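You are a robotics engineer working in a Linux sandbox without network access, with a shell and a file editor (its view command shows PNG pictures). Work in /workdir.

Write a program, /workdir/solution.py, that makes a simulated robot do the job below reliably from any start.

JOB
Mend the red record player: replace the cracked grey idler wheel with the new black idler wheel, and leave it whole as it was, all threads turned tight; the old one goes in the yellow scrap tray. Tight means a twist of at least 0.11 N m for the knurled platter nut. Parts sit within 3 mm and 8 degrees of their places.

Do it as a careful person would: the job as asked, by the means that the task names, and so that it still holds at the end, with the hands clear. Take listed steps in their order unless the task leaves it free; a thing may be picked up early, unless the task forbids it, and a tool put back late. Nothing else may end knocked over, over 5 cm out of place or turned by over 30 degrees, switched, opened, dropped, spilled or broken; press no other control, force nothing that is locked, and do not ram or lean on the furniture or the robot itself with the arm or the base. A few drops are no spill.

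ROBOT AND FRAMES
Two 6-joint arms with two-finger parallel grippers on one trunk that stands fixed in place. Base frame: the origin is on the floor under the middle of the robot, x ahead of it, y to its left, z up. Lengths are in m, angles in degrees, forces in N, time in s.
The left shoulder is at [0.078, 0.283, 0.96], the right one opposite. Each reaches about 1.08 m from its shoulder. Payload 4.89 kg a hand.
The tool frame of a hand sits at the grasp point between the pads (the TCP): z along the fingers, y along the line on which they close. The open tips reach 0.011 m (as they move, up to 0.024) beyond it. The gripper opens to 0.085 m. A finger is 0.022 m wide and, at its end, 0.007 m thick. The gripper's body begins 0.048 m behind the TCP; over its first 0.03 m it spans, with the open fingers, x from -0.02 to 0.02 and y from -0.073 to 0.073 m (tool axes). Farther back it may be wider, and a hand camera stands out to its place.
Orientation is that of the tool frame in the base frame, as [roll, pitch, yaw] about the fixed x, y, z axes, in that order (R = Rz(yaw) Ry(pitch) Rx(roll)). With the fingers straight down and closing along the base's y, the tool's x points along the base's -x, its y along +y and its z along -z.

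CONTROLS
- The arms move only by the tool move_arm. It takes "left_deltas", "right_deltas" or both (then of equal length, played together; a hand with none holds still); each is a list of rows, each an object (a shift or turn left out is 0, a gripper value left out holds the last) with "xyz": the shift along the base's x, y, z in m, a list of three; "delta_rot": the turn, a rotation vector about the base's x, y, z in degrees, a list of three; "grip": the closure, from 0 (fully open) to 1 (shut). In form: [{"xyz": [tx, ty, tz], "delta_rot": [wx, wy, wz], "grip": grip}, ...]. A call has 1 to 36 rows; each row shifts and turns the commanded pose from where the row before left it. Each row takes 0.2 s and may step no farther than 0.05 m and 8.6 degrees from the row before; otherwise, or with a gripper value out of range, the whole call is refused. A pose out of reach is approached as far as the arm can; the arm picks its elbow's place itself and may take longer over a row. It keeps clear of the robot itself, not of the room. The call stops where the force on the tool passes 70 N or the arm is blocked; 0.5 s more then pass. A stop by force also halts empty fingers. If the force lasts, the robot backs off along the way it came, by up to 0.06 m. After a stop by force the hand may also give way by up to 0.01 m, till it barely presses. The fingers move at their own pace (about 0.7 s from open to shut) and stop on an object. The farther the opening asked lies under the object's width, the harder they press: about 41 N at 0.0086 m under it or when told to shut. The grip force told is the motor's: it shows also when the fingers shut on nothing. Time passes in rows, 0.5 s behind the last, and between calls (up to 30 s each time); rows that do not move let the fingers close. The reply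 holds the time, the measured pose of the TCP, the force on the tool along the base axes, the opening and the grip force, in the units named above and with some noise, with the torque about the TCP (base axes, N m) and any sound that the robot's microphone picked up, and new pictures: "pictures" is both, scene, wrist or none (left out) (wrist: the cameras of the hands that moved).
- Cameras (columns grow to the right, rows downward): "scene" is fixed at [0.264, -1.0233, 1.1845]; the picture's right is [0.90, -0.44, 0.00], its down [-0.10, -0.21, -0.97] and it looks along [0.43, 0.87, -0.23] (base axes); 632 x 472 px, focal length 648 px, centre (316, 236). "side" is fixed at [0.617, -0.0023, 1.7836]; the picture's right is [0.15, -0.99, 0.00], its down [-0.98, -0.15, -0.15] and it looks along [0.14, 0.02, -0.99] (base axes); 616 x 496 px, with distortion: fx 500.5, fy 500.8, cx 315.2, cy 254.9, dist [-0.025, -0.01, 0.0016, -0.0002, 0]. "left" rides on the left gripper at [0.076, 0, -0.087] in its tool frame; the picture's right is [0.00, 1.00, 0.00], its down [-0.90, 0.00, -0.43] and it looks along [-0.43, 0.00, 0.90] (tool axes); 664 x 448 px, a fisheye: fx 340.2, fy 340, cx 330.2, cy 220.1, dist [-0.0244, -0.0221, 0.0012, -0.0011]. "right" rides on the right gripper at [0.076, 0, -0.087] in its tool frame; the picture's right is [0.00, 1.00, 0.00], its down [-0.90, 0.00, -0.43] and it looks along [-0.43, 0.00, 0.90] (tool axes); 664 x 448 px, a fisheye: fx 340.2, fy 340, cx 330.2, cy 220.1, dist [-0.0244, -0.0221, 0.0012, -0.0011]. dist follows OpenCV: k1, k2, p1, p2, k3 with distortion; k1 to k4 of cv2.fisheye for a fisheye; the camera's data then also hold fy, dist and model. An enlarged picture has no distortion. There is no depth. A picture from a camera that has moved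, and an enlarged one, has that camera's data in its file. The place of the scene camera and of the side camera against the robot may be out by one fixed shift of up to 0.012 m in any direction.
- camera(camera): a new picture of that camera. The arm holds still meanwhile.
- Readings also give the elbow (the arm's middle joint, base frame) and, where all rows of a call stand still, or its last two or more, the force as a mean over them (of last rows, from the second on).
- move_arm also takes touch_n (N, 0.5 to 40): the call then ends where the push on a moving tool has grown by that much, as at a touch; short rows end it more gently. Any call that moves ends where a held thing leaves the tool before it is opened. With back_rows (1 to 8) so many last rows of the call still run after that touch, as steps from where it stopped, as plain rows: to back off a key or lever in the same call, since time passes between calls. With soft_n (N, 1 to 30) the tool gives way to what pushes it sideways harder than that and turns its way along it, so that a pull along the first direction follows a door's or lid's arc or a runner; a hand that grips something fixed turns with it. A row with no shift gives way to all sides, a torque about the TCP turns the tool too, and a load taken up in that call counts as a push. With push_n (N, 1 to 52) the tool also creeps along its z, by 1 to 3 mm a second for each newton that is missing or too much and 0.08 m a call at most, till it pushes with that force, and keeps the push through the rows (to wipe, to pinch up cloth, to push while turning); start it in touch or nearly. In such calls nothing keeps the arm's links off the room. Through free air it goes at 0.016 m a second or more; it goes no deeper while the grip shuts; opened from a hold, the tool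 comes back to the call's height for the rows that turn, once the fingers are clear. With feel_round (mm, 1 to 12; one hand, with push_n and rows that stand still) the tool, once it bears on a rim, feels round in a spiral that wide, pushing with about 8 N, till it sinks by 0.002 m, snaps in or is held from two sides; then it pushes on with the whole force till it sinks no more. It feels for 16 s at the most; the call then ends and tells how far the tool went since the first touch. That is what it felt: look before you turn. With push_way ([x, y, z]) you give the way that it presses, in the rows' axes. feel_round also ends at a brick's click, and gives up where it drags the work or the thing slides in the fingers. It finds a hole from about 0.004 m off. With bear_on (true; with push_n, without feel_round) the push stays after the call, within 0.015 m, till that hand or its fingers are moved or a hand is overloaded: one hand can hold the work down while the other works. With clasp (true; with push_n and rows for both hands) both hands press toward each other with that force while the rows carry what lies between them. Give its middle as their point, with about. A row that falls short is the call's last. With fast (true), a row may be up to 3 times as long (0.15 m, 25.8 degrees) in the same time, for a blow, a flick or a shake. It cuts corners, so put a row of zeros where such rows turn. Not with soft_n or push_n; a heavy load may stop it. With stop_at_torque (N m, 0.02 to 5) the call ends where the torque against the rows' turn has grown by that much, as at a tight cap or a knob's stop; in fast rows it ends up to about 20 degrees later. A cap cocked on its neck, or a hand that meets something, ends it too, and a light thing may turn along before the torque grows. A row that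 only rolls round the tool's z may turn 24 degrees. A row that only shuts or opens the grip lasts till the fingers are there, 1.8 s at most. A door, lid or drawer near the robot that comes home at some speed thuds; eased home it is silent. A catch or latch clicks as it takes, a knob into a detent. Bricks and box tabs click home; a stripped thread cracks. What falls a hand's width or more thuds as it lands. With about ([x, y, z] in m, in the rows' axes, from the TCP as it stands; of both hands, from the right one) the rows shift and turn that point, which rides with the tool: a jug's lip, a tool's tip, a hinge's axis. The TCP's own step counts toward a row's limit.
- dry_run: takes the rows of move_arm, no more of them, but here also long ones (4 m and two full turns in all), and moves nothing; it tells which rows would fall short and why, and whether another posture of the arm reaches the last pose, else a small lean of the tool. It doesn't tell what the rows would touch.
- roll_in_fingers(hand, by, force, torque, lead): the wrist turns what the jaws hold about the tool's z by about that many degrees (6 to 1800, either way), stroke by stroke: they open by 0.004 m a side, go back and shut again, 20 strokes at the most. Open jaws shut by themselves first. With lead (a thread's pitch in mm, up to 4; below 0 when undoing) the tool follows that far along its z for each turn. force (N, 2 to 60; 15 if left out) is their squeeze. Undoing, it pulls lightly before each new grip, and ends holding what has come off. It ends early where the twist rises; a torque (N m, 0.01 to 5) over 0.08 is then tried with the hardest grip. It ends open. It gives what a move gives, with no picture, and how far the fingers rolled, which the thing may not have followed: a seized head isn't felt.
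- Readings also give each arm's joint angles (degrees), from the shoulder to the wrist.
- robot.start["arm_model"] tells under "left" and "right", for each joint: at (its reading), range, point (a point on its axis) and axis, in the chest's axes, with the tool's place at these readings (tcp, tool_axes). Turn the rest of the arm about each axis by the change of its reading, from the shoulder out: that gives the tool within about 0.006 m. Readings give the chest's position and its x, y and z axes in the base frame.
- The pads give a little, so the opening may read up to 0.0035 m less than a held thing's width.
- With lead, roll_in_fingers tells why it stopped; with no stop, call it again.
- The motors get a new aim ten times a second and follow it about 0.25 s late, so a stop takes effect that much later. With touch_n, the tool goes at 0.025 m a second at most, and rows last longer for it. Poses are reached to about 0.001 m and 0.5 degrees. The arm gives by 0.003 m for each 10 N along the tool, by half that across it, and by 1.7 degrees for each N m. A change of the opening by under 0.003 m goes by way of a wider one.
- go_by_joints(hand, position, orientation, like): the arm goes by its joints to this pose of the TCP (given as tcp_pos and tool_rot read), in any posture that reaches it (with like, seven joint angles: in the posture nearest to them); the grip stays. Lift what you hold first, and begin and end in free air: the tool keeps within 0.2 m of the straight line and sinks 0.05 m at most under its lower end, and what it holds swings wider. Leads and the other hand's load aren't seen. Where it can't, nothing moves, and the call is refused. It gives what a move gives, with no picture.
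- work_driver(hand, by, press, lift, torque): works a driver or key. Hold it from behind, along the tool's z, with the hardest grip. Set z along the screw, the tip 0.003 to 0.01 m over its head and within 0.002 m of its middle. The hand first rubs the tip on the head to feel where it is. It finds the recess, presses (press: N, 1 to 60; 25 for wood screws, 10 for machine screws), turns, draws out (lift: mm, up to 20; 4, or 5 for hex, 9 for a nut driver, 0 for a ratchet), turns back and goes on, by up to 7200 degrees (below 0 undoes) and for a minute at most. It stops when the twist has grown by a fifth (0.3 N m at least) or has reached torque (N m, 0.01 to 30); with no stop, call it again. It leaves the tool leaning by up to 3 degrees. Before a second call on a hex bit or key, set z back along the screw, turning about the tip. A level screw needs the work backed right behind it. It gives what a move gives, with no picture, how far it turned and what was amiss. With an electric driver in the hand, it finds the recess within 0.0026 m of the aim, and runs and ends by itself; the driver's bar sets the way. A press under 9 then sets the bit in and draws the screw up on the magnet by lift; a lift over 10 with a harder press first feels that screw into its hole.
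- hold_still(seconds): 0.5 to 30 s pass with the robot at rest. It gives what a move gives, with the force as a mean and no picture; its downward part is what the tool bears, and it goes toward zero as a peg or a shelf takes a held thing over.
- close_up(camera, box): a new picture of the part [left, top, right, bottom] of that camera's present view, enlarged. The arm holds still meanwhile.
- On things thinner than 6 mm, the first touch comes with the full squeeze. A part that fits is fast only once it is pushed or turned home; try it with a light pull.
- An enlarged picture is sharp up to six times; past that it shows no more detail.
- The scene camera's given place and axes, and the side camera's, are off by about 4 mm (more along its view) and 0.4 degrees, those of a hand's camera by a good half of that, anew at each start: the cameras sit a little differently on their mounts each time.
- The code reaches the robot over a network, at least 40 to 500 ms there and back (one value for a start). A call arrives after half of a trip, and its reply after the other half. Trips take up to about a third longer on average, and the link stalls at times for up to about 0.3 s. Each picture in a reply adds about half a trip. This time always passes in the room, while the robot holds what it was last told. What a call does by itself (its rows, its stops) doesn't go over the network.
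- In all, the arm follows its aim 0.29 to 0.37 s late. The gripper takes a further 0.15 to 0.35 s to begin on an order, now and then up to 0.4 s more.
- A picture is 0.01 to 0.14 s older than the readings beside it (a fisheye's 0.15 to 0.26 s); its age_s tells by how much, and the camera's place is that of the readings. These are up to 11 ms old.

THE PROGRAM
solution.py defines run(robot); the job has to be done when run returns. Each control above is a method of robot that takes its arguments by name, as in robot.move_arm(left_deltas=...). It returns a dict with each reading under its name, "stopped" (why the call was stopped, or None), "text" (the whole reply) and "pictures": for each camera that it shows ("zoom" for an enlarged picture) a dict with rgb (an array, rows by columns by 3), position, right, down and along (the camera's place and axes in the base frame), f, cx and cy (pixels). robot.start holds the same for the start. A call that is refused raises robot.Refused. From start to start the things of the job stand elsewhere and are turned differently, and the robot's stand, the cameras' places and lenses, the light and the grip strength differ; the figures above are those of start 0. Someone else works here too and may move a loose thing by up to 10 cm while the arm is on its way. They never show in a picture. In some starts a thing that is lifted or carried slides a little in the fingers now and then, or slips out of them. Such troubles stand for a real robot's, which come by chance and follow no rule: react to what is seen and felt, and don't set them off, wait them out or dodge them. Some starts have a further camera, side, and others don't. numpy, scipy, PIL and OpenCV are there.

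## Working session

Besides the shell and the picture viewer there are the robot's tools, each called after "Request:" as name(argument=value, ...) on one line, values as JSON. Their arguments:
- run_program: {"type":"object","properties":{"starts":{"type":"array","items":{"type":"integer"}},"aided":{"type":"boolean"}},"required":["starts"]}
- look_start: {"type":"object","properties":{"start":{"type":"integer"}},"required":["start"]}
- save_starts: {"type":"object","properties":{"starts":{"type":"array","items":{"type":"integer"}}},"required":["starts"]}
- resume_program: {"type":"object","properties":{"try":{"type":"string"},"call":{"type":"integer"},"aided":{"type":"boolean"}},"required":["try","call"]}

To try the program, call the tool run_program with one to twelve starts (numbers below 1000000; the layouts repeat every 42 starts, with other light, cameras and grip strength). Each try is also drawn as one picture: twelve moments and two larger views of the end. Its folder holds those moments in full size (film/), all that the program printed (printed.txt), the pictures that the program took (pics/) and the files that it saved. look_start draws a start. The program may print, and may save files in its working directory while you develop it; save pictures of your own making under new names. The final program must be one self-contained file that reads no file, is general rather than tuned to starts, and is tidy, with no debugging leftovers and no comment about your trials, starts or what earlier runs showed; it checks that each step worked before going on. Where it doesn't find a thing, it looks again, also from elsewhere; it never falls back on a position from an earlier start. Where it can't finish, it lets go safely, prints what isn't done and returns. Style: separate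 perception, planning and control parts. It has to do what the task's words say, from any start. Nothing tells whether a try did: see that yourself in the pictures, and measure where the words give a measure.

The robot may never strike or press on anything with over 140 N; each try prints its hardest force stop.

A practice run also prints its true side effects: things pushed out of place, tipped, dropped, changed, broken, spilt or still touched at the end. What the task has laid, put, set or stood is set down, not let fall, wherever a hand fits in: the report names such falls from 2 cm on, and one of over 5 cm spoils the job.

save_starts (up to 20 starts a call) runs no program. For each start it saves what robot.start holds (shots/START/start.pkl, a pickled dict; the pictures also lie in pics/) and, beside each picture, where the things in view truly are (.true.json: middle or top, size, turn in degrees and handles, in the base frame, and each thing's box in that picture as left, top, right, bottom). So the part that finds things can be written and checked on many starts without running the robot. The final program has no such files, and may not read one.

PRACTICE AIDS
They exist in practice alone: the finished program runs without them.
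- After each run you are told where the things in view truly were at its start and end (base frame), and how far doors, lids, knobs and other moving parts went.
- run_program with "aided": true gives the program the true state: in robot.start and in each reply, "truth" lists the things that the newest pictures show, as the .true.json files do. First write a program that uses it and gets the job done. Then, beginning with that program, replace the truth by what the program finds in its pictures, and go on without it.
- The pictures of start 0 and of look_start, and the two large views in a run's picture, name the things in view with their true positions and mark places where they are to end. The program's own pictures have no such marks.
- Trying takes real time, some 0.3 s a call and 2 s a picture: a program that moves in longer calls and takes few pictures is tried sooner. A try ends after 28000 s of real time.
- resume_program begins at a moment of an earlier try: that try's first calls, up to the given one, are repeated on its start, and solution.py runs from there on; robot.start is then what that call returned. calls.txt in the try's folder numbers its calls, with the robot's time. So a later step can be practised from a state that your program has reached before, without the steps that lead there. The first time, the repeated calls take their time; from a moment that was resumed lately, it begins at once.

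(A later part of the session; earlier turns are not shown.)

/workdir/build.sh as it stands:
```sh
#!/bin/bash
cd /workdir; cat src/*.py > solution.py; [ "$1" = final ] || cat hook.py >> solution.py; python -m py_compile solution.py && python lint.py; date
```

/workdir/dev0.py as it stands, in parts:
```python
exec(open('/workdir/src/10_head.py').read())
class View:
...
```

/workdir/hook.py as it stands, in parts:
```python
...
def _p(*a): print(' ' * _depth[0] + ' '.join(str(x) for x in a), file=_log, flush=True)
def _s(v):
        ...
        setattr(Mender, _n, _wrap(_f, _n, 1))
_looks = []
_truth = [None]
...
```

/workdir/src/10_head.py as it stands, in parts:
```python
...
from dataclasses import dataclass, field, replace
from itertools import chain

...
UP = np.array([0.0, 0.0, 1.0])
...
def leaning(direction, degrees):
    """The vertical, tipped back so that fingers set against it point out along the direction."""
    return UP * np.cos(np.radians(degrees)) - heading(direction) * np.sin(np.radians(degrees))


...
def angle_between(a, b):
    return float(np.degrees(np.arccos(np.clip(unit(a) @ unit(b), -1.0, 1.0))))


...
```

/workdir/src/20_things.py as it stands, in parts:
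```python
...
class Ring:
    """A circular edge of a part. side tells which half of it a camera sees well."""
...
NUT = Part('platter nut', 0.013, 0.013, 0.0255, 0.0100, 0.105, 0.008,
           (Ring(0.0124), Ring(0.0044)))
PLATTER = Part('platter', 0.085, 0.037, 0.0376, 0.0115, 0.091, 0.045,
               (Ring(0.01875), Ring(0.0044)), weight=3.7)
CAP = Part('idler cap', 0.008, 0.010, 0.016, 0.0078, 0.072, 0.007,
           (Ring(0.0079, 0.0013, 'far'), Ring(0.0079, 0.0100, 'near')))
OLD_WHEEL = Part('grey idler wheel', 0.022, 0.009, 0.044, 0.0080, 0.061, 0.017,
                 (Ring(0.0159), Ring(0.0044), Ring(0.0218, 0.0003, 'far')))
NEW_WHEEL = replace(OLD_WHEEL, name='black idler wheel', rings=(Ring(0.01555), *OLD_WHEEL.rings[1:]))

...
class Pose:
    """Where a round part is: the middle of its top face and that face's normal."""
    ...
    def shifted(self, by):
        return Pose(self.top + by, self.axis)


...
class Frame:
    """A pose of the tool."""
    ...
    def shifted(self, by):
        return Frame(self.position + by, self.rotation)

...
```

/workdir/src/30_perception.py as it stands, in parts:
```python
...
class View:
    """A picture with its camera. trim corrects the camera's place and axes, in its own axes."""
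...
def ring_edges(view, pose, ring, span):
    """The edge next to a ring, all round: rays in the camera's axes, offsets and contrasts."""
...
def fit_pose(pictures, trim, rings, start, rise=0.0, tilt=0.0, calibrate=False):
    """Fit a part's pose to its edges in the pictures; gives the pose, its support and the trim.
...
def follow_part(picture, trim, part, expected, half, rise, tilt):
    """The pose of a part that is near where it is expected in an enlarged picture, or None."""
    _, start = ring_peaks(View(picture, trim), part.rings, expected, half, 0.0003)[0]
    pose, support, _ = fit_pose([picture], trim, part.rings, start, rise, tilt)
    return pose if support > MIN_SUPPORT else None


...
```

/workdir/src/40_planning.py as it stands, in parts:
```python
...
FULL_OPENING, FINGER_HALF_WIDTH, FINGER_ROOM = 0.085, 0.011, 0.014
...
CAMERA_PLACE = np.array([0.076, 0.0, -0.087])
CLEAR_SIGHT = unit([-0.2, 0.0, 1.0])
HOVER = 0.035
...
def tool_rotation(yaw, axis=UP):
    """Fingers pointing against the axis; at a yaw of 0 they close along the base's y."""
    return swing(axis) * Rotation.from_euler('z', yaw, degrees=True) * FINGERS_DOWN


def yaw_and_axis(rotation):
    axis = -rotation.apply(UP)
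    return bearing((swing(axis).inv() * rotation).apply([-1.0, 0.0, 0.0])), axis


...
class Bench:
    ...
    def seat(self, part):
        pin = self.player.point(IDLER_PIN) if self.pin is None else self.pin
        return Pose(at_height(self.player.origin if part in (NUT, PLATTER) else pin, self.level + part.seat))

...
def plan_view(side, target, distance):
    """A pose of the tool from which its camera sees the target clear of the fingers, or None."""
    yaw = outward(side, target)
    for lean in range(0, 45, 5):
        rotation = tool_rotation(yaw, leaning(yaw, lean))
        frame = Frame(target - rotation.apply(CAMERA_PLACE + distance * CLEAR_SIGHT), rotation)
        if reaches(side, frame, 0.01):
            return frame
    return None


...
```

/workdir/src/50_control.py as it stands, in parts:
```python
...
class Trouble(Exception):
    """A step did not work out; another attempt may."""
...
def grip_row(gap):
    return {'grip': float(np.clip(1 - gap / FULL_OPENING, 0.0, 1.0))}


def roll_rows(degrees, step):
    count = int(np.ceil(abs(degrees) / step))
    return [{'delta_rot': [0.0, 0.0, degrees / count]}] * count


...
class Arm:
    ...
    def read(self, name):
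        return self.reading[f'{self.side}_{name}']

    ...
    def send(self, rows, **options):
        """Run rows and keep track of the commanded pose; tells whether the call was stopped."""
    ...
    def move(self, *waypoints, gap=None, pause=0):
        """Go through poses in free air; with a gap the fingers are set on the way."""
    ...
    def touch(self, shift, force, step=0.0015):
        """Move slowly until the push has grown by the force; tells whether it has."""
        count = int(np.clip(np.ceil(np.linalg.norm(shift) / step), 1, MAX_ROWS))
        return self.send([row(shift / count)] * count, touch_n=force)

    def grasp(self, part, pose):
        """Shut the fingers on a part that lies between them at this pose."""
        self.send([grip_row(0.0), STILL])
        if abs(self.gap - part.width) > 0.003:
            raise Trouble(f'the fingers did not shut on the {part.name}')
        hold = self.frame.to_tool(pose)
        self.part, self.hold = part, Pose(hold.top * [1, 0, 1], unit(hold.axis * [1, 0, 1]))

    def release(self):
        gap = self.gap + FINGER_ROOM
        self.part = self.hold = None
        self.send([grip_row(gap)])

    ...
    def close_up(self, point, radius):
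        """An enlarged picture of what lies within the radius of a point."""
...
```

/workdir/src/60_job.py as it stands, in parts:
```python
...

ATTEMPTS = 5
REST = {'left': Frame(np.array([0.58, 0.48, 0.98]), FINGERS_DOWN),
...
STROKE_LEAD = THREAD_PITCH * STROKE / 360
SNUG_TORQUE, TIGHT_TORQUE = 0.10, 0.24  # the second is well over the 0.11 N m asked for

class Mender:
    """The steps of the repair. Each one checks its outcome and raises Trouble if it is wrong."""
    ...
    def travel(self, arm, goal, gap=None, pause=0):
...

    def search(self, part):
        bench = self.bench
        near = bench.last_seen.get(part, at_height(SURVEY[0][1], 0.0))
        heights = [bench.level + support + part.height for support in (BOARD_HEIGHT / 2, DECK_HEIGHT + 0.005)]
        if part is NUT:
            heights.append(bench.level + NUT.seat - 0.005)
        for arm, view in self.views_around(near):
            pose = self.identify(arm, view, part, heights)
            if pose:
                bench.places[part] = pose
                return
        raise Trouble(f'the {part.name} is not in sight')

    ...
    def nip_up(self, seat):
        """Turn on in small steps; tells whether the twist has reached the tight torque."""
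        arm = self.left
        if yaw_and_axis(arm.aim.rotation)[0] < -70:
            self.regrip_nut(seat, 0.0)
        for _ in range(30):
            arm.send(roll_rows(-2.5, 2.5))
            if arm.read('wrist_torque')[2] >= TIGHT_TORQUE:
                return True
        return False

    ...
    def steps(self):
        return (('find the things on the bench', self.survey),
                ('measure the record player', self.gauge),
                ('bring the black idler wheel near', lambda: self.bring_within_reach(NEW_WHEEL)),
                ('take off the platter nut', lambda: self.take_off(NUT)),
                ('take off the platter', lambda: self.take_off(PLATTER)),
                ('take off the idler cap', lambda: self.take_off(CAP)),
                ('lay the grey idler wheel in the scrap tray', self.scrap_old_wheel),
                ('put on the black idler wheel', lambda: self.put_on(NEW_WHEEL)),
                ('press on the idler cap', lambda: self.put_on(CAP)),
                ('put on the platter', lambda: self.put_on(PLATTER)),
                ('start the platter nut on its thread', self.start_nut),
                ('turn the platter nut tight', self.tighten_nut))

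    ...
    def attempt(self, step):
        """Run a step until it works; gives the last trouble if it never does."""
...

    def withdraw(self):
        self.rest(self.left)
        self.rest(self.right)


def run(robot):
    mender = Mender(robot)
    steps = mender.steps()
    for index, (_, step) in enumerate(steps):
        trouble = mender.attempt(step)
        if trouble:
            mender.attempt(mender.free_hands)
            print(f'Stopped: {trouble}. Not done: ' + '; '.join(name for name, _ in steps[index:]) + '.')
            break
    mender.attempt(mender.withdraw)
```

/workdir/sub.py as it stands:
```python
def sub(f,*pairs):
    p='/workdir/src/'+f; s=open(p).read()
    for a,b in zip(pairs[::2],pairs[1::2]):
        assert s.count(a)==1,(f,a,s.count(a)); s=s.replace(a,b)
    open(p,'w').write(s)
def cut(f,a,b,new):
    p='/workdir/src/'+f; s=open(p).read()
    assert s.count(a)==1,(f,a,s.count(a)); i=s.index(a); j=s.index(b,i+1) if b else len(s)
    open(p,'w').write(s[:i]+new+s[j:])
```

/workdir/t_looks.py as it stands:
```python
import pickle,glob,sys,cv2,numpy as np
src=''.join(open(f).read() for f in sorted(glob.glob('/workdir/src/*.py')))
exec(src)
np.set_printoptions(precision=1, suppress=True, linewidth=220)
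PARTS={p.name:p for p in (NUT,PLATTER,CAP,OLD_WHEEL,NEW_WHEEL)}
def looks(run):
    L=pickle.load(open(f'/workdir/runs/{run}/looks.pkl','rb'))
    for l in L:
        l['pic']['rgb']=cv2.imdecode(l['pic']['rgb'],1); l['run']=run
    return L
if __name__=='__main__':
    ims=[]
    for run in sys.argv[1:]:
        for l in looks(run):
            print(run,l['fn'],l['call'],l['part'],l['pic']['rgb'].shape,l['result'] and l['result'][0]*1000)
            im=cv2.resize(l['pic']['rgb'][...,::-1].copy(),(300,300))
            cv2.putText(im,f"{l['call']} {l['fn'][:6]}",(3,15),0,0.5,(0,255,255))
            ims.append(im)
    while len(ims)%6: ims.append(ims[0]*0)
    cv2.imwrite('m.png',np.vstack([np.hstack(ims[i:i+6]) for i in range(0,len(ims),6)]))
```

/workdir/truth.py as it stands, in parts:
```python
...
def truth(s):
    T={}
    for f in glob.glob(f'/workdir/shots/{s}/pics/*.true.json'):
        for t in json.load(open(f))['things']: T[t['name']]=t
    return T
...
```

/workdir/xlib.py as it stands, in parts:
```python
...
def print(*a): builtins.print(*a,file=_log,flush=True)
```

View /workdir/m.png

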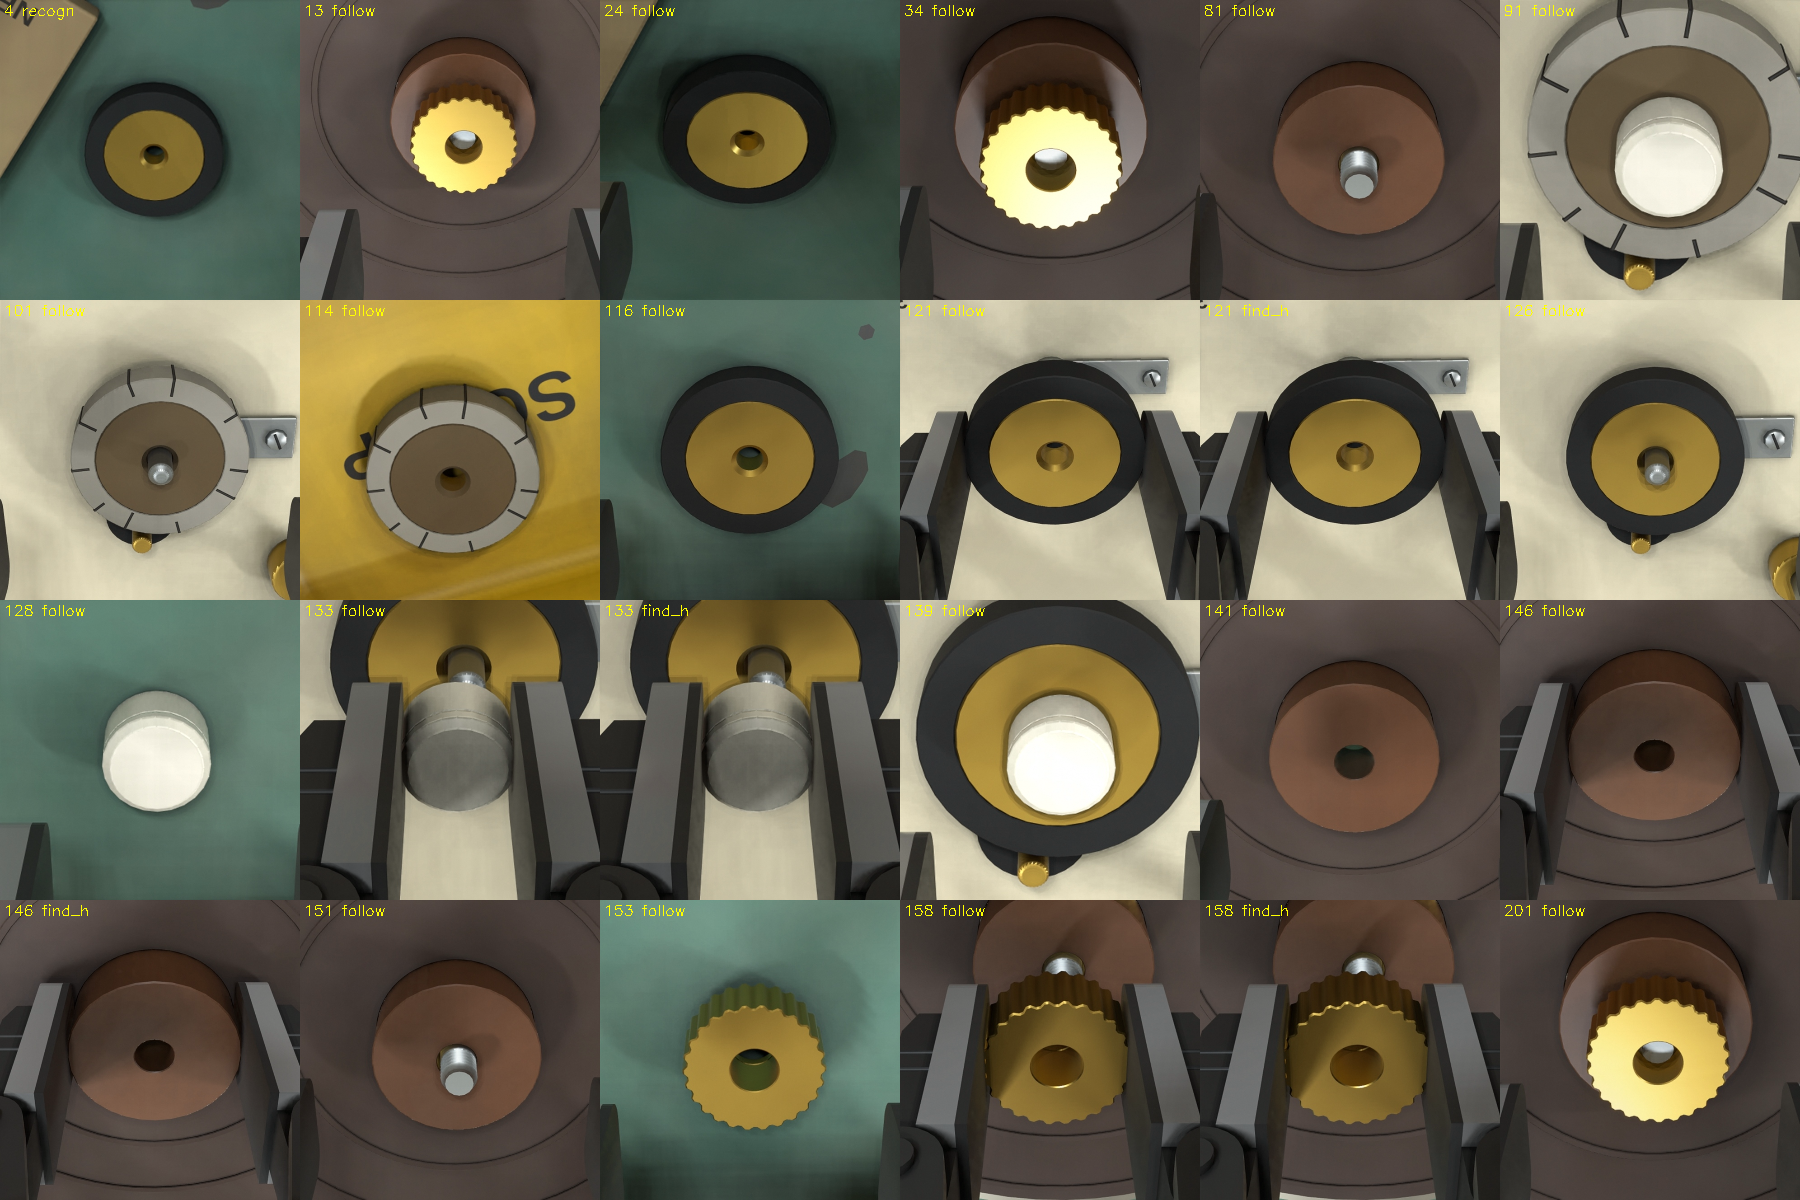

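```bash
cd /workdir && cat > t_radii.py <<'EOF'
from t_looks import *
TN={'platter nut':'nut','platter':'record platter','idler cap':'cap','grey idler wheel':'grey','black idler wheel':'black'}
rows=[]
runs=sys.argv[1:] or [os.path.basename(os.path.dirname(p)) for p in sorted(glob.glob('runs/*/looks.pkl'))] if (os:=__import__('os')) else 0
for run in runs:
    for l in looks(run):
        if l['result'] is None or not l['truth'] or l['fn']=='find_held_part': continue
        T=[t for t in l['truth'] if TN[l['part']] in t['name'] and not (l['part']=='platter' and 'nut' in t['name']) and 'goal' not in t['name']]
        if not T or 'foot_top_z' not in T[0]: continue
        t=T[0]; part=PARTS[l['part']]; lo,hi=t['foot_top_z']
        if hi-lo>part.height+0.0025: continue
        z=(lo+hi+2*t['centre'][2])/4+part.height/2
        known=[0.73+part.seat,0.73+part.height,0.739+part.height,0.734+part.height]
        zk=min(known,key=lambda k:abs(k-z))
        if abs(zk-z)>0.0012: continue
        v=View(l['pic'],l['trim']); top=l['result'][0]
        top=v.position+(top-v.position)*(zk-v.position[2])/(top[2]-v.position[2])
        pose,s,_=fit_pose([l['pic']],l['trim'],part.rings,Pose(top))
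        out=[]
        for r in part.rings:
            _,off,c=ring_edges(v,pose,r,0.0008); out.append((r.radius+np.mean(np.sort(off)[len(off)//4:-len(off)//4]))*1000)
        print(run,l['call'],l['part'][:9].ljust(9),'z%.1f'%(zk*1000),'rng%.0f'%(np.linalg.norm(top-v.position)*1000),'trimz%.1f'%(l['trim'][2]*1000),'s%.2f'%s,' '.join('%.2f'%o for o in out),'dxy',(pose.top[:2]-t['centre'][:2])*1000,'dz %.1f'%((l['result'][0][2]-zk)*1000))
EOF
python t_radii.py | sort -k3,4 -s
```

```text
017_start0 3 black idl z739.0 rng350 trimz0.0 s0.73 15.70 4.38 21.82 dxy [-0.1 -3.4] dz 3.4
017_start1 4 black idl z748.0 rng390 trimz0.0 s0.92 15.72 4.47 21.84 dxy [-0.6 -0.1] dz 2.7
017_start16 4 black idl z739.0 rng384 trimz0.0 s0.78 15.81 4.49 21.91 dxy [ 1.6 -1.6] dz 5.5
017_start18 4 black idl z739.0 rng393 trimz0.0 s0.81 15.68 4.48 21.82 dxy [-0.1  1.5] dz 2.2
017_start2 4 black idl z739.0 rng354 trimz0.0 s0.74 15.70 4.46 21.86 dxy [-1.4  3.3] dz 4.3
017_start3 3 black idl z739.0 rng372 trimz0.0 s0.73 15.81 4.45 21.94 dxy [-0.8  1.6] dz 5.6
018_start16 4 black idl z739.0 rng383 trimz0.0 s0.75 15.82 4.48 21.92 dxy [ 1.6 -1.5] dz 5.7
018_start16 24 black idl z739.0 rng166 trimz0.0 s0.32 15.89 4.57 22.21 dxy [ 3.4 -1.1] dz 3.5
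018_start16 26 black idl z739.0 rng157 trimz0.0 s0.36 15.92 4.56 22.23 dxy [ 3.  -1.2] dz 3.1
018_start16 118 black idl z739.0 rng148 trimz8.1 s0.87 15.46 4.44 21.65 dxy [-1.3  1. ] dz -0.9
018_start16 128 black idl z791.0 rng146 trimz8.1 s0.93 15.46 4.42 21.63 dxy [-0.6  1.5] dz -1.0
018_start5 116 black idl z739.0 rng158 trimz-2.1 s0.95 15.52 4.45 21.72 dxy [ 1.2 -0. ] dz -0.6
018_start5 126 black idl z791.0 rng155 trimz-2.1 s0.95 15.52 4.44 21.71 dxy [ 1.7 -0.1] dz -0.6
020_start10 41 black idl z739.0 rng297 trimz0.0 s0.44 16.01 4.47 22.10 dxy [-1.1  1.1] dz 8.9
020_start10 43 black idl z739.0 rng168 trimz0.0 s0.31 15.74 4.21 22.06 dxy [1.3 2.5] dz 6.4
020_start16 4 black idl z739.0 rng384 trimz0.0 s0.75 15.82 4.49 21.92 dxy [ 1.6 -1.6] dz 5.6
020_start16 24 black idl z739.0 rng165 trimz0.0 s0.41 15.84 4.55 22.20 dxy [ 2.9 -0.8] dz 3.3
020_start16 126 black idl z739.0 rng147 trimz7.6 s0.88 15.50 4.47 21.70 dxy [-0.3  0.7] dz -0.3
020_start16 139 black idl z791.0 rng148 trimz7.6 s0.94 15.52 4.41 21.70 dxy [-1.1  1.7] dz -0.5
020_start2 4 black idl z739.0 rng354 trimz0.0 s0.74 15.69 4.48 21.85 dxy [-1.7  3.4] dz 4.1
020_start2 24 black idl z739.0 rng158 trimz0.0 s0.83 15.67 4.48 21.80 dxy [-1.2  2.5] dz 1.6
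020_start2 116 black idl z739.0 rng150 trimz5.7 s0.96 15.54 4.46 21.74 dxy [ 1. -1.] dz -0.4
020_start2 126 black idl z791.0 rng149 trimz5.7 s0.94 15.55 4.42 21.73 dxy [ 0.8 -1. ] dz -0.6
018_start16 103 grey idle z791.0 rng148 trimz8.1 s0.91 15.79 4.40 21.62 dxy [-0.9  0.6] dz -1.1
018_start16 116 grey idle z743.0 rng233 trimz8.1 s0.90 15.91 4.47 21.72 dxy [-0.8  0.6] dz -0.0
018_start5 101 grey idle z791.0 rng157 trimz-2.1 s0.94 15.80 4.43 21.69 dxy [ 1.2 -0.6] dz -1.0
018_start5 114 grey idle z743.0 rng243 trimz-2.1 s0.93 15.90 4.49 21.72 dxy [ 2.3 -1.2] dz 0.2
020_start16 111 grey idle z791.0 rng148 trimz7.6 s0.92 15.82 4.40 21.65 dxy [-0.8  0.6] dz -0.9
020_start16 124 grey idle z743.0 rng233 trimz7.6 s0.88 15.92 4.48 21.72 dxy [-1.1  0. ] dz 0.2
020_start2 101 grey idle z791.0 rng147 trimz5.7 s0.94 15.83 4.43 21.78 dxy [ 0.3 -0.9] dz -0.5
020_start2 114 grey idle z743.0 rng237 trimz5.7 s0.93 15.92 4.49 21.76 dxy [ 1.5 -0.5] dz -0.1
018_start16 93 idler cap z802.0 rng150 trimz8.1 s1.00 7.78 7.78 dxy [-1.   0.8] dz -1.7
018_start16 130 idler cap z740.0 rng149 trimz8.1 s1.00 7.81 7.80 dxy [-1.1  1.3] dz -1.2
018_start16 146 idler cap z802.0 rng442 trimz0.0 s0.51 7.85 7.93 dxy [ 366.6 -513.8] dz -57.3
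018_start5 91 idler cap z802.0 rng158 trimz-2.1 s1.00 7.82 7.81 dxy [ 1.4 -0.6] dz -1.3
018_start5 128 idler cap z740.0 rng160 trimz-2.1 s1.00 7.81 7.79 dxy [2.  0.1] dz -1.4
018_start5 143 idler cap z802.0 rng426 trimz0.0 s0.40 7.89 7.93 dxy [ 378.5 -445.8] dz -15.1
020_start16 101 idler cap z802.0 rng151 trimz7.6 s1.00 7.83 7.82 dxy [-0.8  0.6] dz -1.0
020_start16 141 idler cap z740.0 rng150 trimz7.6 s1.00 7.85 7.85 dxy [-0.7  1.1] dz -0.7
020_start16 152 idler cap z802.0 rng150 trimz7.6 s0.99 7.82 7.79 dxy [-1.   0.7] dz -1.3
020_start2 91 idler cap z802.0 rng151 trimz5.7 s1.00 7.82 7.82 dxy [ 0.6 -0.7] dz -1.1
020_start2 128 idler cap z740.0 rng150 trimz5.7 s1.00 7.83 7.82 dxy [ 1.1 -0.2] dz -0.8
020_start2 139 idler cap z802.0 rng152 trimz5.7 s1.00 7.81 7.81 dxy [ 0.7 -1.1] dz -1.2
020_start16 154 platter   z767.0 rng146 trimz7.6 s0.65 18.43 4.44 dxy [-0.7  1.7] dz -2.3
020_start2 141 platter   z767.0 rng146 trimz5.7 s0.99 18.63 4.37 dxy [ 0.4 -1.3] dz -1.0
018_start16 83 platter   z821.0 rng145 trimz8.1 s0.55 18.47 4.42 dxy [-0.6  1.4] dz -2.5
018_start5 81 platter   z821.0 rng154 trimz-2.1 s0.63 18.62 4.37 dxy [ 0.8 -0.7] dz -1.5
020_start16 91 platter   z821.0 rng145 trimz7.6 s0.65 18.55 4.44 dxy [-0.6  1.5] dz -2.1
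020_start16 167 platter   z821.0 rng144 trimz7.6 s0.63 18.52 4.45 dxy [-0.6  0.9] dz -2.1
020_start2 81 platter   z821.0 rng148 trimz5.7 s0.69 18.73 4.35 dxy [0.9 0. ] dz -0.5
020_start2 151 platter   z821.0 rng146 trimz5.7 s0.75 18.66 4.31 dxy [ 0.8 -0.8] dz -0.9
018_start16 13 platter n z835.0 rng165 trimz0.0 s0.37 12.89 4.64 dxy [1.4 0.8] dz 8.1
018_start16 36 platter n z835.0 rng147 trimz8.1 s0.79 12.48 4.35 dxy [-1.3  1.2] dz 0.5
018_start5 13 platter n z835.0 rng163 trimz0.0 s0.73 12.18 4.36 dxy [0.4 1. ] dz -2.4
018_start5 34 platter n z835.0 rng159 trimz-2.1 s0.78 12.24 4.47 dxy [ 2.1 -0.5] dz 0.3
020_start10 13 platter n z835.0 rng164 trimz0.0 s0.81 12.52 4.54 dxy [1.2 0.9] dz 3.2
020_start16 13 platter n z835.0 rng164 trimz0.0 s0.38 12.89 4.64 dxy [0.9 0.7] dz 8.0
020_start16 34 platter n z835.0 rng147 trimz7.6 s0.84 12.46 4.34 dxy [-1.   1.5] dz 0.1
020_start16 169 platter n z743.0 rng148 trimz7.6 s0.76 12.29 4.48 dxy [-1.1  1.2] dz 0.3
020_start16 217 platter n z835.0 rng146 trimz7.6 s0.77 12.29 4.47 dxy [-0.5  1.3] dz 0.5
020_start2 13 platter n z835.0 rng164 trimz0.0 s0.53 12.83 4.63 dxy [3.7 1.3] dz 6.3
020_start2 34 platter n z835.0 rng150 trimz5.7 s0.78 12.25 4.48 dxy [1.4 0.1] dz 0.3
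020_start2 153 platter n z743.0 rng150 trimz5.7 s0.80 12.34 4.38 dxy [ 0.5 -0.4] dz -0.2
020_start2 201 platter n z835.0 rng146 trimz5.7 s0.77 12.28 4.49 dxy [ 0.6 -0. ] dz 0.5
```

```bash
cd /workdir && for s in 16 2; do echo == $s; sed -n '/> start_nut/,$p' runs/020_start$s/log.txt | tail -62 | cut -c1-170 | grep -v '^ *[.=>T] ' | sed 's/stopped in row/stop/' | cut -c1-140 | tail -48; done
```

```text
== 16
  #175 t369 l 2  F[857.5 212.  859.6] y144 t1 f [-0.4, 0.1, -0.8] tz -0.01 gap 25.8  
  #176 t371 l 10 {'touch_n': 4.0} F[857.8 211.8 856.5] y144 t1 f [0.1, 0.8, -0.1] tz -0.03 gap 25.8 stop 5 (left hand): the force on the too
 #177 t376 l 24 {'push_n': 5.0, 'stop_at_torque': 0.2} F[857.3 212.9 855.2] y-144 t1 f [-0.9, 3.7, 4.2] tz 0.05 gap 25.8  
 #178 t378 l 2  F[857.3 212.9 855.2] y-144 t1 f [0.4, 4.0, 2.7] tz -0.01 gap 25.8  
 #179 t379 l 6 {'touch_n': 3.0} F[857.3 212.8 855.2] y-144 t1 f [0.3, 3.0, 0.8] tz 0.0 gap 25.8 stop 4 (left hand): the force on the tool ch
 #180 t383 l 14  F[857.6 212.  855.8] y144 t1 f [0.1, -0.3, 0.3] tz 0.03 gap 35.7  
 #181 t385 l 2  F[855.8 211.4 854.7] y144 t0 f [-0.1, -0.2, -0.5] tz 0.0 gap 35.7  
 #182 t386 l 2  F[856.6 212.4 854.8] y144 t0 f [0.0, -0.2, 0.2] tz 0.02 gap 25.8  
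 #183 t390 l 14 {'stop_at_torque': 0.1} F[856.3 212.4 853.7] y-144 t0 f [3.9, 0.9, 0.5] tz 0.01 gap 25.8  
 #184 t394 l 14  F[856.  212.4 854.9] y144 t0 f [0.2, 0.0, 0.4] tz -0.04 gap 35.8  
 #185 t395 l 2  F[854.8 213.1 854.4] y144 t0 f [0.0, 0.0, 0.2] tz -0.01 gap 35.8  
 #186 t396 l 2  F[855.  213.3 854.5] y144 t0 f [0.8, 1.1, 0.3] tz 0.03 gap 26.0  
 #187 t400 l 14 {'stop_at_torque': 0.1} F[856.1 212.1 853.2] y-144 t0 f [3.4, -0.3, 0.1] tz 0.01 gap 24.8  
 #188 t404 l 14  F[855.3 213.2 854.2] y144 t0 f [-0.3, 0.3, 0.2] tz -0.01 gap 36.0  
 #189 t405 l 2  F[855.4 213.1 853. ] y144 t0 f [-0.3, 0.6, -0.4] tz -0.01 gap 36.0  
 #190 t407 l 2  F[856.  212.5 853.2] y144 t0 f [0.3, -0.3, 0.7] tz 0.02 gap 24.8  
 #191 t410 l 14 {'stop_at_torque': 0.1} F[856.1 212.2 852.3] y-144 t0 f [2.0, -3.4, 0.3] tz 0.01 gap 24.8  
 #192 t414 l 14  F[855.6 213.5 853. ] y144 t0 f [-0.9, -0.3, 0.9] tz 0.02 gap 35.8  
 #193 t415 l 2  F[855.5 213.3 852.1] y144 t0 f [0.2, 0.4, -0.2] tz 0.03 gap 35.8  
 #194 t417 l 2  F[855.2 212.9 852.1] y144 t0 f [-0.5, -1.5, 0.0] tz 0.01 gap 24.6  
 #195 t420 l 14 {'stop_at_torque': 0.1} F[855.5 211.7 851.3] y-144 t0 f [1.8, -3.8, -0.2] tz 0.04 gap 24.6  
 #196 t424 l 14  F[855.6 213.4 852. ] y144 t0 f [-0.1, -1.0, 0.3] tz 0.0 gap 36.0  
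 #197 t426 l 2  F[855.6 213.2 851. ] y144 t0 f [0.2, 0.4, 0.3] tz -0.02 gap 36.0  
 #198 t427 l 2  F[855.4 213.  851.1] y144 t0 f [-0.2, -1.4, -0.8] tz -0.01 gap 24.8  
 #199 t435 l 36 {'stop_at_torque': 0.1} F[855.3 211.5 850.3] y-144 t0 f [-0.3, -5.1, 0.5] tz 0.02 gap 24.8  
 #200 t440 l 14  F[855.8 213.5 851.4] y144 t0 f [-0.1, 0.0, 0.1] tz -0.01 gap 36.0  
 #201 t441 l 2  F[856.5 214.2 850.2] y144 t0 f [0.5, -0.4, -0.8] tz -0.01 gap 36.0  
 #202 t442 l 2  F[855.5 213.1 850.6] y144 t0 f [-2.1, -2.9, 0.9] tz 0.0 gap 24.6  
 #203 t450 l 36 {'stop_at_torque': 0.1} F[855.5 211.9 849.5] y-144 t0 f [-1.2, -4.7, 0.0] tz 0.01 gap 24.6  
 #204 t455 l 14  F[856.2 214.2 850. ] y144 t0 f [-0.1, -0.5, 0.9] tz 0.0 gap 36.3  
 #205 t456 l 2  F[856.2 214.2 848.7] y144 t0 f [0.3, 0.9, -0.3] tz 0.04 gap 36.3  
 #206 t457 l 2  F[855.4 213.  849.1] y144 t0 f [-2.3, -2.6, 0.9] tz -0.01 gap 24.8  
 #207 t461 l 36 {'stop_at_torque': 0.1} F[857.3 212.8 848.7] y23 t0 f [0.5, -0.6, 0.3] tz -0.13 gap 24.8 stop 17 (left hand): the torque gre
  #208 t462 l 1  F[857.4 212.8 848.7] y22 t0 f [-0.3, -0.2, 0.0] tz 0.14 gap 24.8  
  #209 t463 l 1  F[857.4 212.7 848.7] y19 t0 f [-0.2, -1.1, -0.6] tz 0.14 gap 24.8  
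  #210 t464 l 1  F[857.4 212.7 848.7] y17 t0 f [-0.3, 0.5, 0.3] tz 0.17 gap 24.8  
  #211 t465 l 1  F[857.5 212.6 848.7] y14 t0 f [1.1, -0.6, 0.3] tz 0.2 gap 24.8  
  #212 t466 l 1  F[857.5 212.6 848.7] y12 t0 f [0.1, 0.2, 0.1] tz 0.2 gap 24.8  
  #213 t467 l 1  F[857.5 212.5 848.7] y10 t0 f [0.0, 0.0, 0.6] tz 0.22 gap 24.8  
  #214 t468 l 1  F[857.5 212.4 848.7] y7 t0 f [-0.2, 0.3, -0.6] tz 0.24 gap 24.8  
  #215 t469 l 1  F[857.5 212.5 848.7] y7 t0 f [0.3, -0.8, -0.3] tz 0.02 gap 39.1  
  #216 t471 l 4  F[856.9 213.3 883. ] y7 t0 f [-0.4, 0.3, -0.2] tz 0.0 gap 39.1  
   #217 close_up {'camera': 'left', 'box': [269, 183, 387, 301]}
 #218 t474 l 12  F[579.3 480.2 980. ] y-0 t0 f [0.3, 0.3, -0.4] tz 0.01 gap 39.1  
cpu 11.960971041
== 2
  #159 t326 l 2  F[856.2 161.7 859.5] y144 t2 f [-0.9, -0.9, -0.1] tz 0.02 gap 24.7  
  #160 t327 l 11 {'touch_n': 4.0} F[855.  161.3 854.7] y144 t2 f [-0.4, -0.4, -0.2] tz -0.02 gap 24.7 stop 6 (left hand): the force on the t
 #161 t333 l 24 {'push_n': 5.0, 'stop_at_torque': 0.2} F[854.2 160.5 853.5] y-144 t2 f [-4.8, -2.6, 5.4] tz 0.04 gap 24.7  
 #162 t334 l 2  F[854.2 160.5 853.5] y-144 t2 f [-3.4, 0.0, 3.1] tz 0.0 gap 24.7  
 #163 t336 l 6 {'touch_n': 3.0} F[854.3 160.4 853.5] y-144 t2 f [-3.5, 2.4, 1.5] tz -0.01 gap 24.7 stop 5 (left hand): the force on the tool
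 #164 t340 l 14  F[855.8 161.3 853.8] y144 t2 f [-0.3, 0.0, -0.2] tz 0.01 gap 36.2  
 #165 t341 l 2  F[856.9 160.7 854.4] y144 t0 f [0.2, -0.2, -0.5] tz -0.01 gap 36.2  
 #166 t342 l 2  F[856.2 159.7 854.7] y144 t0 f [-3.0, -2.7, -0.5] tz 0.0 gap 24.9  
 #167 t346 l 14 {'stop_at_torque': 0.1} F[856.  161.1 853.7] y-144 t0 f [-0.6, 2.3, 0.8] tz 0.08 gap 24.9  
 #168 t350 l 14  F[857.1 160.4 855.3] y144 t0 f [0.1, 0.1, -0.3] tz -0.02 gap 36.0  
 #169 t351 l 2  F[856.2 160.2 854.9] y144 t0 f [0.0, -1.4, 0.0] tz 0.0 gap 36.0  
 #170 t352 l 2  F[855.8 159.7 853.7] y144 t0 f [-1.9, -2.4, 1.0] tz 0.02 gap 24.8  
 #171 t356 l 14 {'stop_at_torque': 0.1} F[855.8 161.1 852.8] y-144 t0 f [-2.2, 3.0, -0.5] tz 0.03 gap 24.8  
 #172 t360 l 14  F[856.5 159.6 853.2] y144 t0 f [0.2, -0.1, -0.8] tz -0.01 gap 35.9  
 #173 t361 l 2  F[856.8 159.6 852.9] y144 t0 f [-0.3, 0.0, 0.4] tz 0.0 gap 35.9  
 #174 t362 l 2  F[856.6 159.3 853.4] y144 t0 f [-1.4, -1.5, 0.7] tz -0.06 gap 24.9  
 #175 t366 l 14 {'stop_at_torque': 0.1} F[856.7 161.5 852.4] y-144 t0 f [-1.1, 3.5, 0.5] tz 0.06 gap 24.9  
 #176 t369 l 14  F[856.5 158.5 854. ] y144 t0 f [0.9, 0.1, 0.6] tz -0.02 gap 36.0  
 #177 t370 l 2  F[855.7 159.9 852. ] y144 t0 f [0.3, -0.4, 0.2] tz 0.0 gap 36.0  
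 #178 t372 l 2  F[855.8 159.9 852.1] y144 t0 f [0.3, 0.6, 0.3] tz -0.02 gap 24.5  
 #179 t375 l 14 {'stop_at_torque': 0.1} F[855.8 161.  851. ] y-144 t0 f [1.5, 1.3, 0.0] tz 0.03 gap 24.5  
 #180 t379 l 14  F[856.6 160.1 852.1] y144 t0 f [0.5, -0.4, 0.3] tz 0.0 gap 36.0  
 #181 t380 l 2  F[855.8 160.1 850.6] y144 t0 f [-0.3, -0.2, 0.9] tz -0.03 gap 36.0  
 #182 t382 l 2  F[855.7 160.1 850.6] y144 t0 f [0.3, 0.3, 0.4] tz -0.03 gap 24.8  
 #183 t390 l 36 {'stop_at_torque': 0.1} F[855.3 160.9 849.4] y-144 t0 f [-3.1, 4.5, 0.2] tz 0.01 gap 24.8  
 #184 t394 l 14  F[856.  159.2 851.2] y144 t0 f [-0.1, 0.3, 0.7] tz -0.03 gap 35.8  
 #185 t395 l 2  F[855.5 158.4 850.1] y144 t0 f [-1.0, -0.1, -0.1] tz 0.01 gap 35.8  
 #186 t397 l 2  F[856.2 159.4 850.1] y144 t0 f [2.1, 2.0, -0.5] tz 0.01 gap 24.8  
 #187 t405 l 36 {'stop_at_torque': 0.1} F[856.4 161.3 849.1] y-144 t0 f [2.1, 3.4, 0.3] tz 0.01 gap 24.8  
 #188 t408 l 14  F[856.1 158.4 849.8] y144 t0 f [0.6, -0.2, 0.2] tz 0.02 gap 35.9  
 #189 t410 l 2  F[856.4 159.8 848.7] y144 t0 f [0.2, 0.1, 0.0] tz 0.01 gap 35.9  
 #190 t411 l 2  F[855.2 160.1 848.9] y144 t0 f [0.3, -0.6, 0.3] tz -0.01 gap 24.6  
 #191 t415 l 36 {'stop_at_torque': 0.1} F[854.5 160.1 848.3] y13 t0 f [-0.9, -0.1, 0.6] tz -0.15 gap 24.6 stop 18 (left hand): the torque gr
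  #192 t416 l 1  F[854.5 160.1 848.3] y12 t0 f [-0.4, 0.8, -0.3] tz 0.15 gap 24.6  
  #193 t417 l 1  F[854.5 160.1 848.3] y9 t0 f [-3.3, 0.5, 3.1] tz 0.15 gap 24.6  
  #194 t418 l 1  F[854.5 160.1 848.3] y6 t0 f [-0.3, -0.4, 1.0] tz 0.2 gap 24.6  
  #195 t419 l 1  F[854.5 160.1 848.3] y4 t0 f [0.7, -0.2, -0.5] tz 0.18 gap 24.6  
  #196 t420 l 1  F[854.5 160.1 848.3] y2 t1 f [-0.8, -0.3, 0.3] tz 0.18 gap 24.6  
  #197 t420 l 1  F[854.5 160.2 848.2] y-1 t0 f [-0.6, -0.1, 1.4] tz 0.17 gap 24.6  
  #198 t421 l 1  F[854.5 160.3 848.2] y-3 t0 f [0.6, -0.1, 1.8] tz 0.33 gap 24.6  
  #199 t423 l 1  F[854.5 160.4 847.3] y-4 t0 f [-0.3, -0.1, -0.3] tz 0.01 gap 38.7  
  #200 t424 l 4  F[853.9 159.4 879.8] y-4 t0 f [0.1, -0.7, 0.3] tz 0.04 gap 38.7  
   #201 close_up {'camera': 'left', 'box': [272, 188, 392, 307]}
 #202 t428 l 13  F[581.5 481.3 979.2] y-0 t0 f [0.2, 0.3, -0.6] tz 0.0 gap 38.7  
cpu 10.097488153
```

```bash
cd /workdir && cat > e.py <<'EOF'
exec(open('/workdir/sub.py').read())
sub('20_things.py',
"(Ring(0.0124), Ring(0.0044)))","(Ring(0.01255), Ring(0.0045)))",
"(Ring(0.01875), Ring(0.0044)), weight","(Ring(0.0189), Ring(0.0045)), weight",
"(Ring(0.0079, 0.0013, 'far'), Ring(0.0079, 0.0100, 'near')))","(Ring(0.00795, 0.0013, 'far'), Ring(0.00795, 0.0100, 'near')))",
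"(Ring(0.0159), Ring(0.0044), Ring(0.0218, 0.0003, 'far')))","(Ring(0.01608), Ring(0.0045), Ring(0.0220, 0.0003, 'far')))",
"Ring(0.01555)","Ring(0.0158)")
sub('50_control.py',
"""        if abs(self.gap - part.width) > 0.003:
            raise""","""        if abs(self.gap - part.width) > 0.003:
            self.send([grip_row(max(self.gap, part.width) + FINGER_ROOM)])
            raise""")
sub('60_job.py',
"""    def search(self, part):
""","""    def align_right_camera(self):
        \"\"\"Correct the right camera's place so that it sees the nut where the left hand found it.\"\"\"
        arm, nut = self.right, self.bench.seat(NUT)
        self.travel(arm, plan_view(arm.side, nut.top, 0.20), pause=2)
        picture = arm.close_up(nut.top, 0.030)
        seen = follow_part(picture, arm.trim, NUT, nut, 0.015, 0.008, 0.0)
        if seen is None:
            raise Trouble('the right camera does not see the platter nut')
        arm.trim = arm.trim + np.append((nut.top - seen.top) @ View(picture).axes, np.zeros(3))

    def search(self, part):
""",
"""                ('bring the black""","""                ('align the right camera', self.align_right_camera),
                ('bring the black""",
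"ATTEMPTS = 5","ATTEMPTS = 6",
"SNUG_TORQUE, TIGHT_TORQUE = 0.10, 0.24 ","SNUG_TORQUE, TIGHT_TORQUE = 0.10, 0.21 ",
"""        for _ in range(30):
            arm.send(roll_rows(-2.5, 2.5))
            if arm.read('wrist_torque')[2] >= TIGHT_TORQUE:
                return True
""","""        twists = [0.0]
        for _ in range(30):
            arm.send(roll_rows(-2.5, 2.5))
            twists.append(arm.read('wrist_torque')[2])
            if min(twists[-2:]) >= TIGHT_TORQUE:
                return True
""",
"""    def withdraw(self):
""","""    def let_go(self):
        \"\"\"Lower whatever could not be stood on the bench until it rests on something, and open the hand.\"\"\"
        for arm in (self.left, self.right):
            if arm.part:
                any(arm.touch(-0.05 * UP, arm.part.weight + 3.0) for _ in range(6))
                arm.release()
                arm.move(arm.aim.shifted(HOVER * UP))

    def withdraw(self):
""",
"""            mender.attempt(mender.free_hands)
""","""            mender.attempt(mender.free_hands)
            mender.attempt(mender.let_go)
""")
s=open('hook.py').read()
s=s.replace("_looks = []","_al = Mender.align_right_camera\ndef _al2(self):\n    _al(self); _p('right trim', _s(self.right.trim))\nMender.align_right_camera = _al2\n_looks = []",1)
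open('hook.py','w').write(s)
EOF
python e.py && ./build.sh && cat > t_reach.py <<'EOF'
from t_looks import *
from truth import truth
for s in range(32):
    T=truth(s); n=[t for k,t in T.items() if 'nut' in k]
    w=[t for k,t in T.items() if 'black' in k]
    if not n: print(s,'no nut'); continue
    c=np.array(n[0]['centre']); f=plan_view('right',c+[0,0,0.007],0.2)
    print(s,c*1000,f and (f.position*1000, round(angle_between(yaw_and_axis(f.rotation)[1],UP))), w and (w[0]['centre'],w[0].get('foot_top_z')))
EOF
python t_reach.py
```

```text
unused: ['wrap'] long lines: [] lines 1345
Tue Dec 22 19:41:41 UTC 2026
0 [798. 222. 828.] (array([788.4, 213.6, 949.4]), 25) ([0.94, -0.222, 0.734], [0.73, 0.739])
1 [860. 287. 828.] (array([828.6, 259.2, 942.2]), 40) ([1.005, -0.012, 0.743], [0.739, 0.748])
2 [855. 160. 828.] (array([844.7, 152.5, 949.4]), 25) ([0.967, -0.117, 0.734], [0.73, 0.739])
3 [761. 193. 828.] (array([766.5, 197.8, 949.9]), 15) ([0.931, -0.001, 0.734], [0.73, 0.739])
4 [885. 169. 828.] (array([866.5, 155.8, 947.9]), 30) ([0.9, -0.249, 0.743], [0.739, 0.748])
5 [812. 199. 828.] (array([802.1, 190.9, 949.4]), 25) ([0.956, -0.163, 0.742], [0.729, 0.756])
6 [805. 155. 828.] (array([802.8, 153.3, 950.1]), 20) ([0.837, -0.239, 0.742], [0.73, 0.754])
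7 [862. 255. 828.] (array([837.2, 234.1, 945.5]), 35) ([0.901, -0.147, 0.743], [0.739, 0.748])
8 [820. 155. 828.] (array([817.8, 153.3, 950.1]), 20) ([0.917, -0.126, 0.743], [0.739, 0.748])
9 [827. 184. 828.] (array([817. , 176.1, 949.4]), 25) ([0.855, -0.193, 0.743], [0.739, 0.748])
10 [895. 161. 828.] (array([876.4, 148. , 947.9]), 30) ([1.015, -0.152, 0.74], [0.729, 0.75])
11 [846. 188. 828.] (array([835.9, 180.2, 949.4]), 25) ([0.934, -0.06, 0.743], [0.739, 0.748])
12 [787. 147. 828.] (array([792.7, 151.5, 949.9]), 15) ([0.928, -0.092, 0.734], [0.73, 0.739])
13 [806. 169. 828.] (array([803.8, 167.3, 950.1]), 20) ([0.998, -0.153, 0.734], [0.73, 0.739])
14 [826. 233. 828.] (array([808.7, 218.3, 947.9]), 30) ([0.857, -0.056, 0.743], [0.739, 0.748])
15 [887. 182. 828.] (array([868.6, 168.6, 947.9]), 30) ([0.948, -0.126, 0.743], [0.739, 0.748])
16 [857. 212. 828.] (array([839.2, 197.9, 947.9]), 30) ([1.006, -0.066, 0.734], [0.73, 0.739])
17 [854. 168. 828.] (array([843.7, 160.4, 949.4]), 25) ([0.94, -0.119, 0.743], [0.739, 0.748])
18 [872. 126. 828.] (array([861.4, 118.9, 949.4]), 25) ([1.04, -0.162, 0.734], [0.73, 0.739])
19 [845. 175. 828.] (array([834.8, 167.3, 949.4]), 25) ([0.894, -0.159, 0.743], [0.739, 0.748])
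20 [922. 186. 828.] (array([895.4, 167.3, 945.5]), 35) ([0.932, -0.186, 0.743], [0.739, 0.748])
21 [803. 352. 828.] (array([773.9, 321.8, 942.2]), 40) ([0.858, -0.052, 0.743], [0.739, 0.748])
22 [852. 191. 828.] (array([841.9, 183.2, 949.4]), 25) ([0.89, -0.156, 0.743], [0.739, 0.748])
23 [886. 158. 828.] (array([867.4, 145. , 947.9]), 30) ([0.992, -0.092, 0.734], [0.73, 0.739])
24 [812. 176. 828.] (array([809.8, 174.3, 950.1]), 20) ([0.968, -0.152, 0.734], [0.73, 0.739])
25 [894. 283. 828.] None ([0.923, -0.083, 0.743], [0.739, 0.748])
26 [857. 192. 828.] (array([839. , 178.2, 947.9]), 30) ([0.98, -0.067, 0.734], [0.73, 0.739])
27 [906. 322. 828.] None ([1.021, -0.122, 0.743], [0.739, 0.748])
28 [758. 182. 828.] (array([763.5, 186.8, 949.9]), 15) ([0.915, -0.048, 0.734], [0.73, 0.739])
29 [788. 151. 828.] (array([793.7, 155.5, 949.9]), 15) ([0.872, -0.09, 0.743], [0.739, 0.748])
30 [859. 220. 828.] (array([841.3, 205.8, 947.9]), 30) ([0.909, -0.153, 0.743], [0.739, 0.748])
31 [832. 141. 828.] (array([829.8, 139.4, 950.1]), 20) ([0.871, -0.207, 0.743], [0.739, 0.748])
```

```bash
cd /workdir && cat > e.py <<'EOF'
exec(open('/workdir/sub.py').read())
sub('40_planning.py',
"""    for lean in range(0, 45, 5):
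        rotation = tool_rotation(yaw, leaning(yaw, lean))
        frame = Frame(target - rotation.apply(CAMERA_PLACE + distance * CLEAR_SIGHT), rotation)
""","""    for farther, lean in product((0.0, 0.04, 0.08, 0.12), range(0, 45, 5)):
        rotation = tool_rotation(yaw, leaning(yaw, lean))
        frame = Frame(target - rotation.apply(CAMERA_PLACE + (distance + farther) * CLEAR_SIGHT), rotation)
""")
sub('10_head.py',"from itertools import chain","from itertools import chain, product")
EOF
python e.py && ./build.sh && python t_reach.py | sed -n '26p;28p'
```

```text
unused: ['wrap'] long lines: [] lines 1345
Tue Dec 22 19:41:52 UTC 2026
25 [894. 283. 828.] (array([838. , 235.8, 967.2]), 40) ([0.923, -0.083, 0.743], [0.739, 0.748])
27 [906. 322. 828.] (array([827.5, 253.2, 992.2]), 40) ([1.021, -0.122, 0.743], [0.739, 0.748])
```

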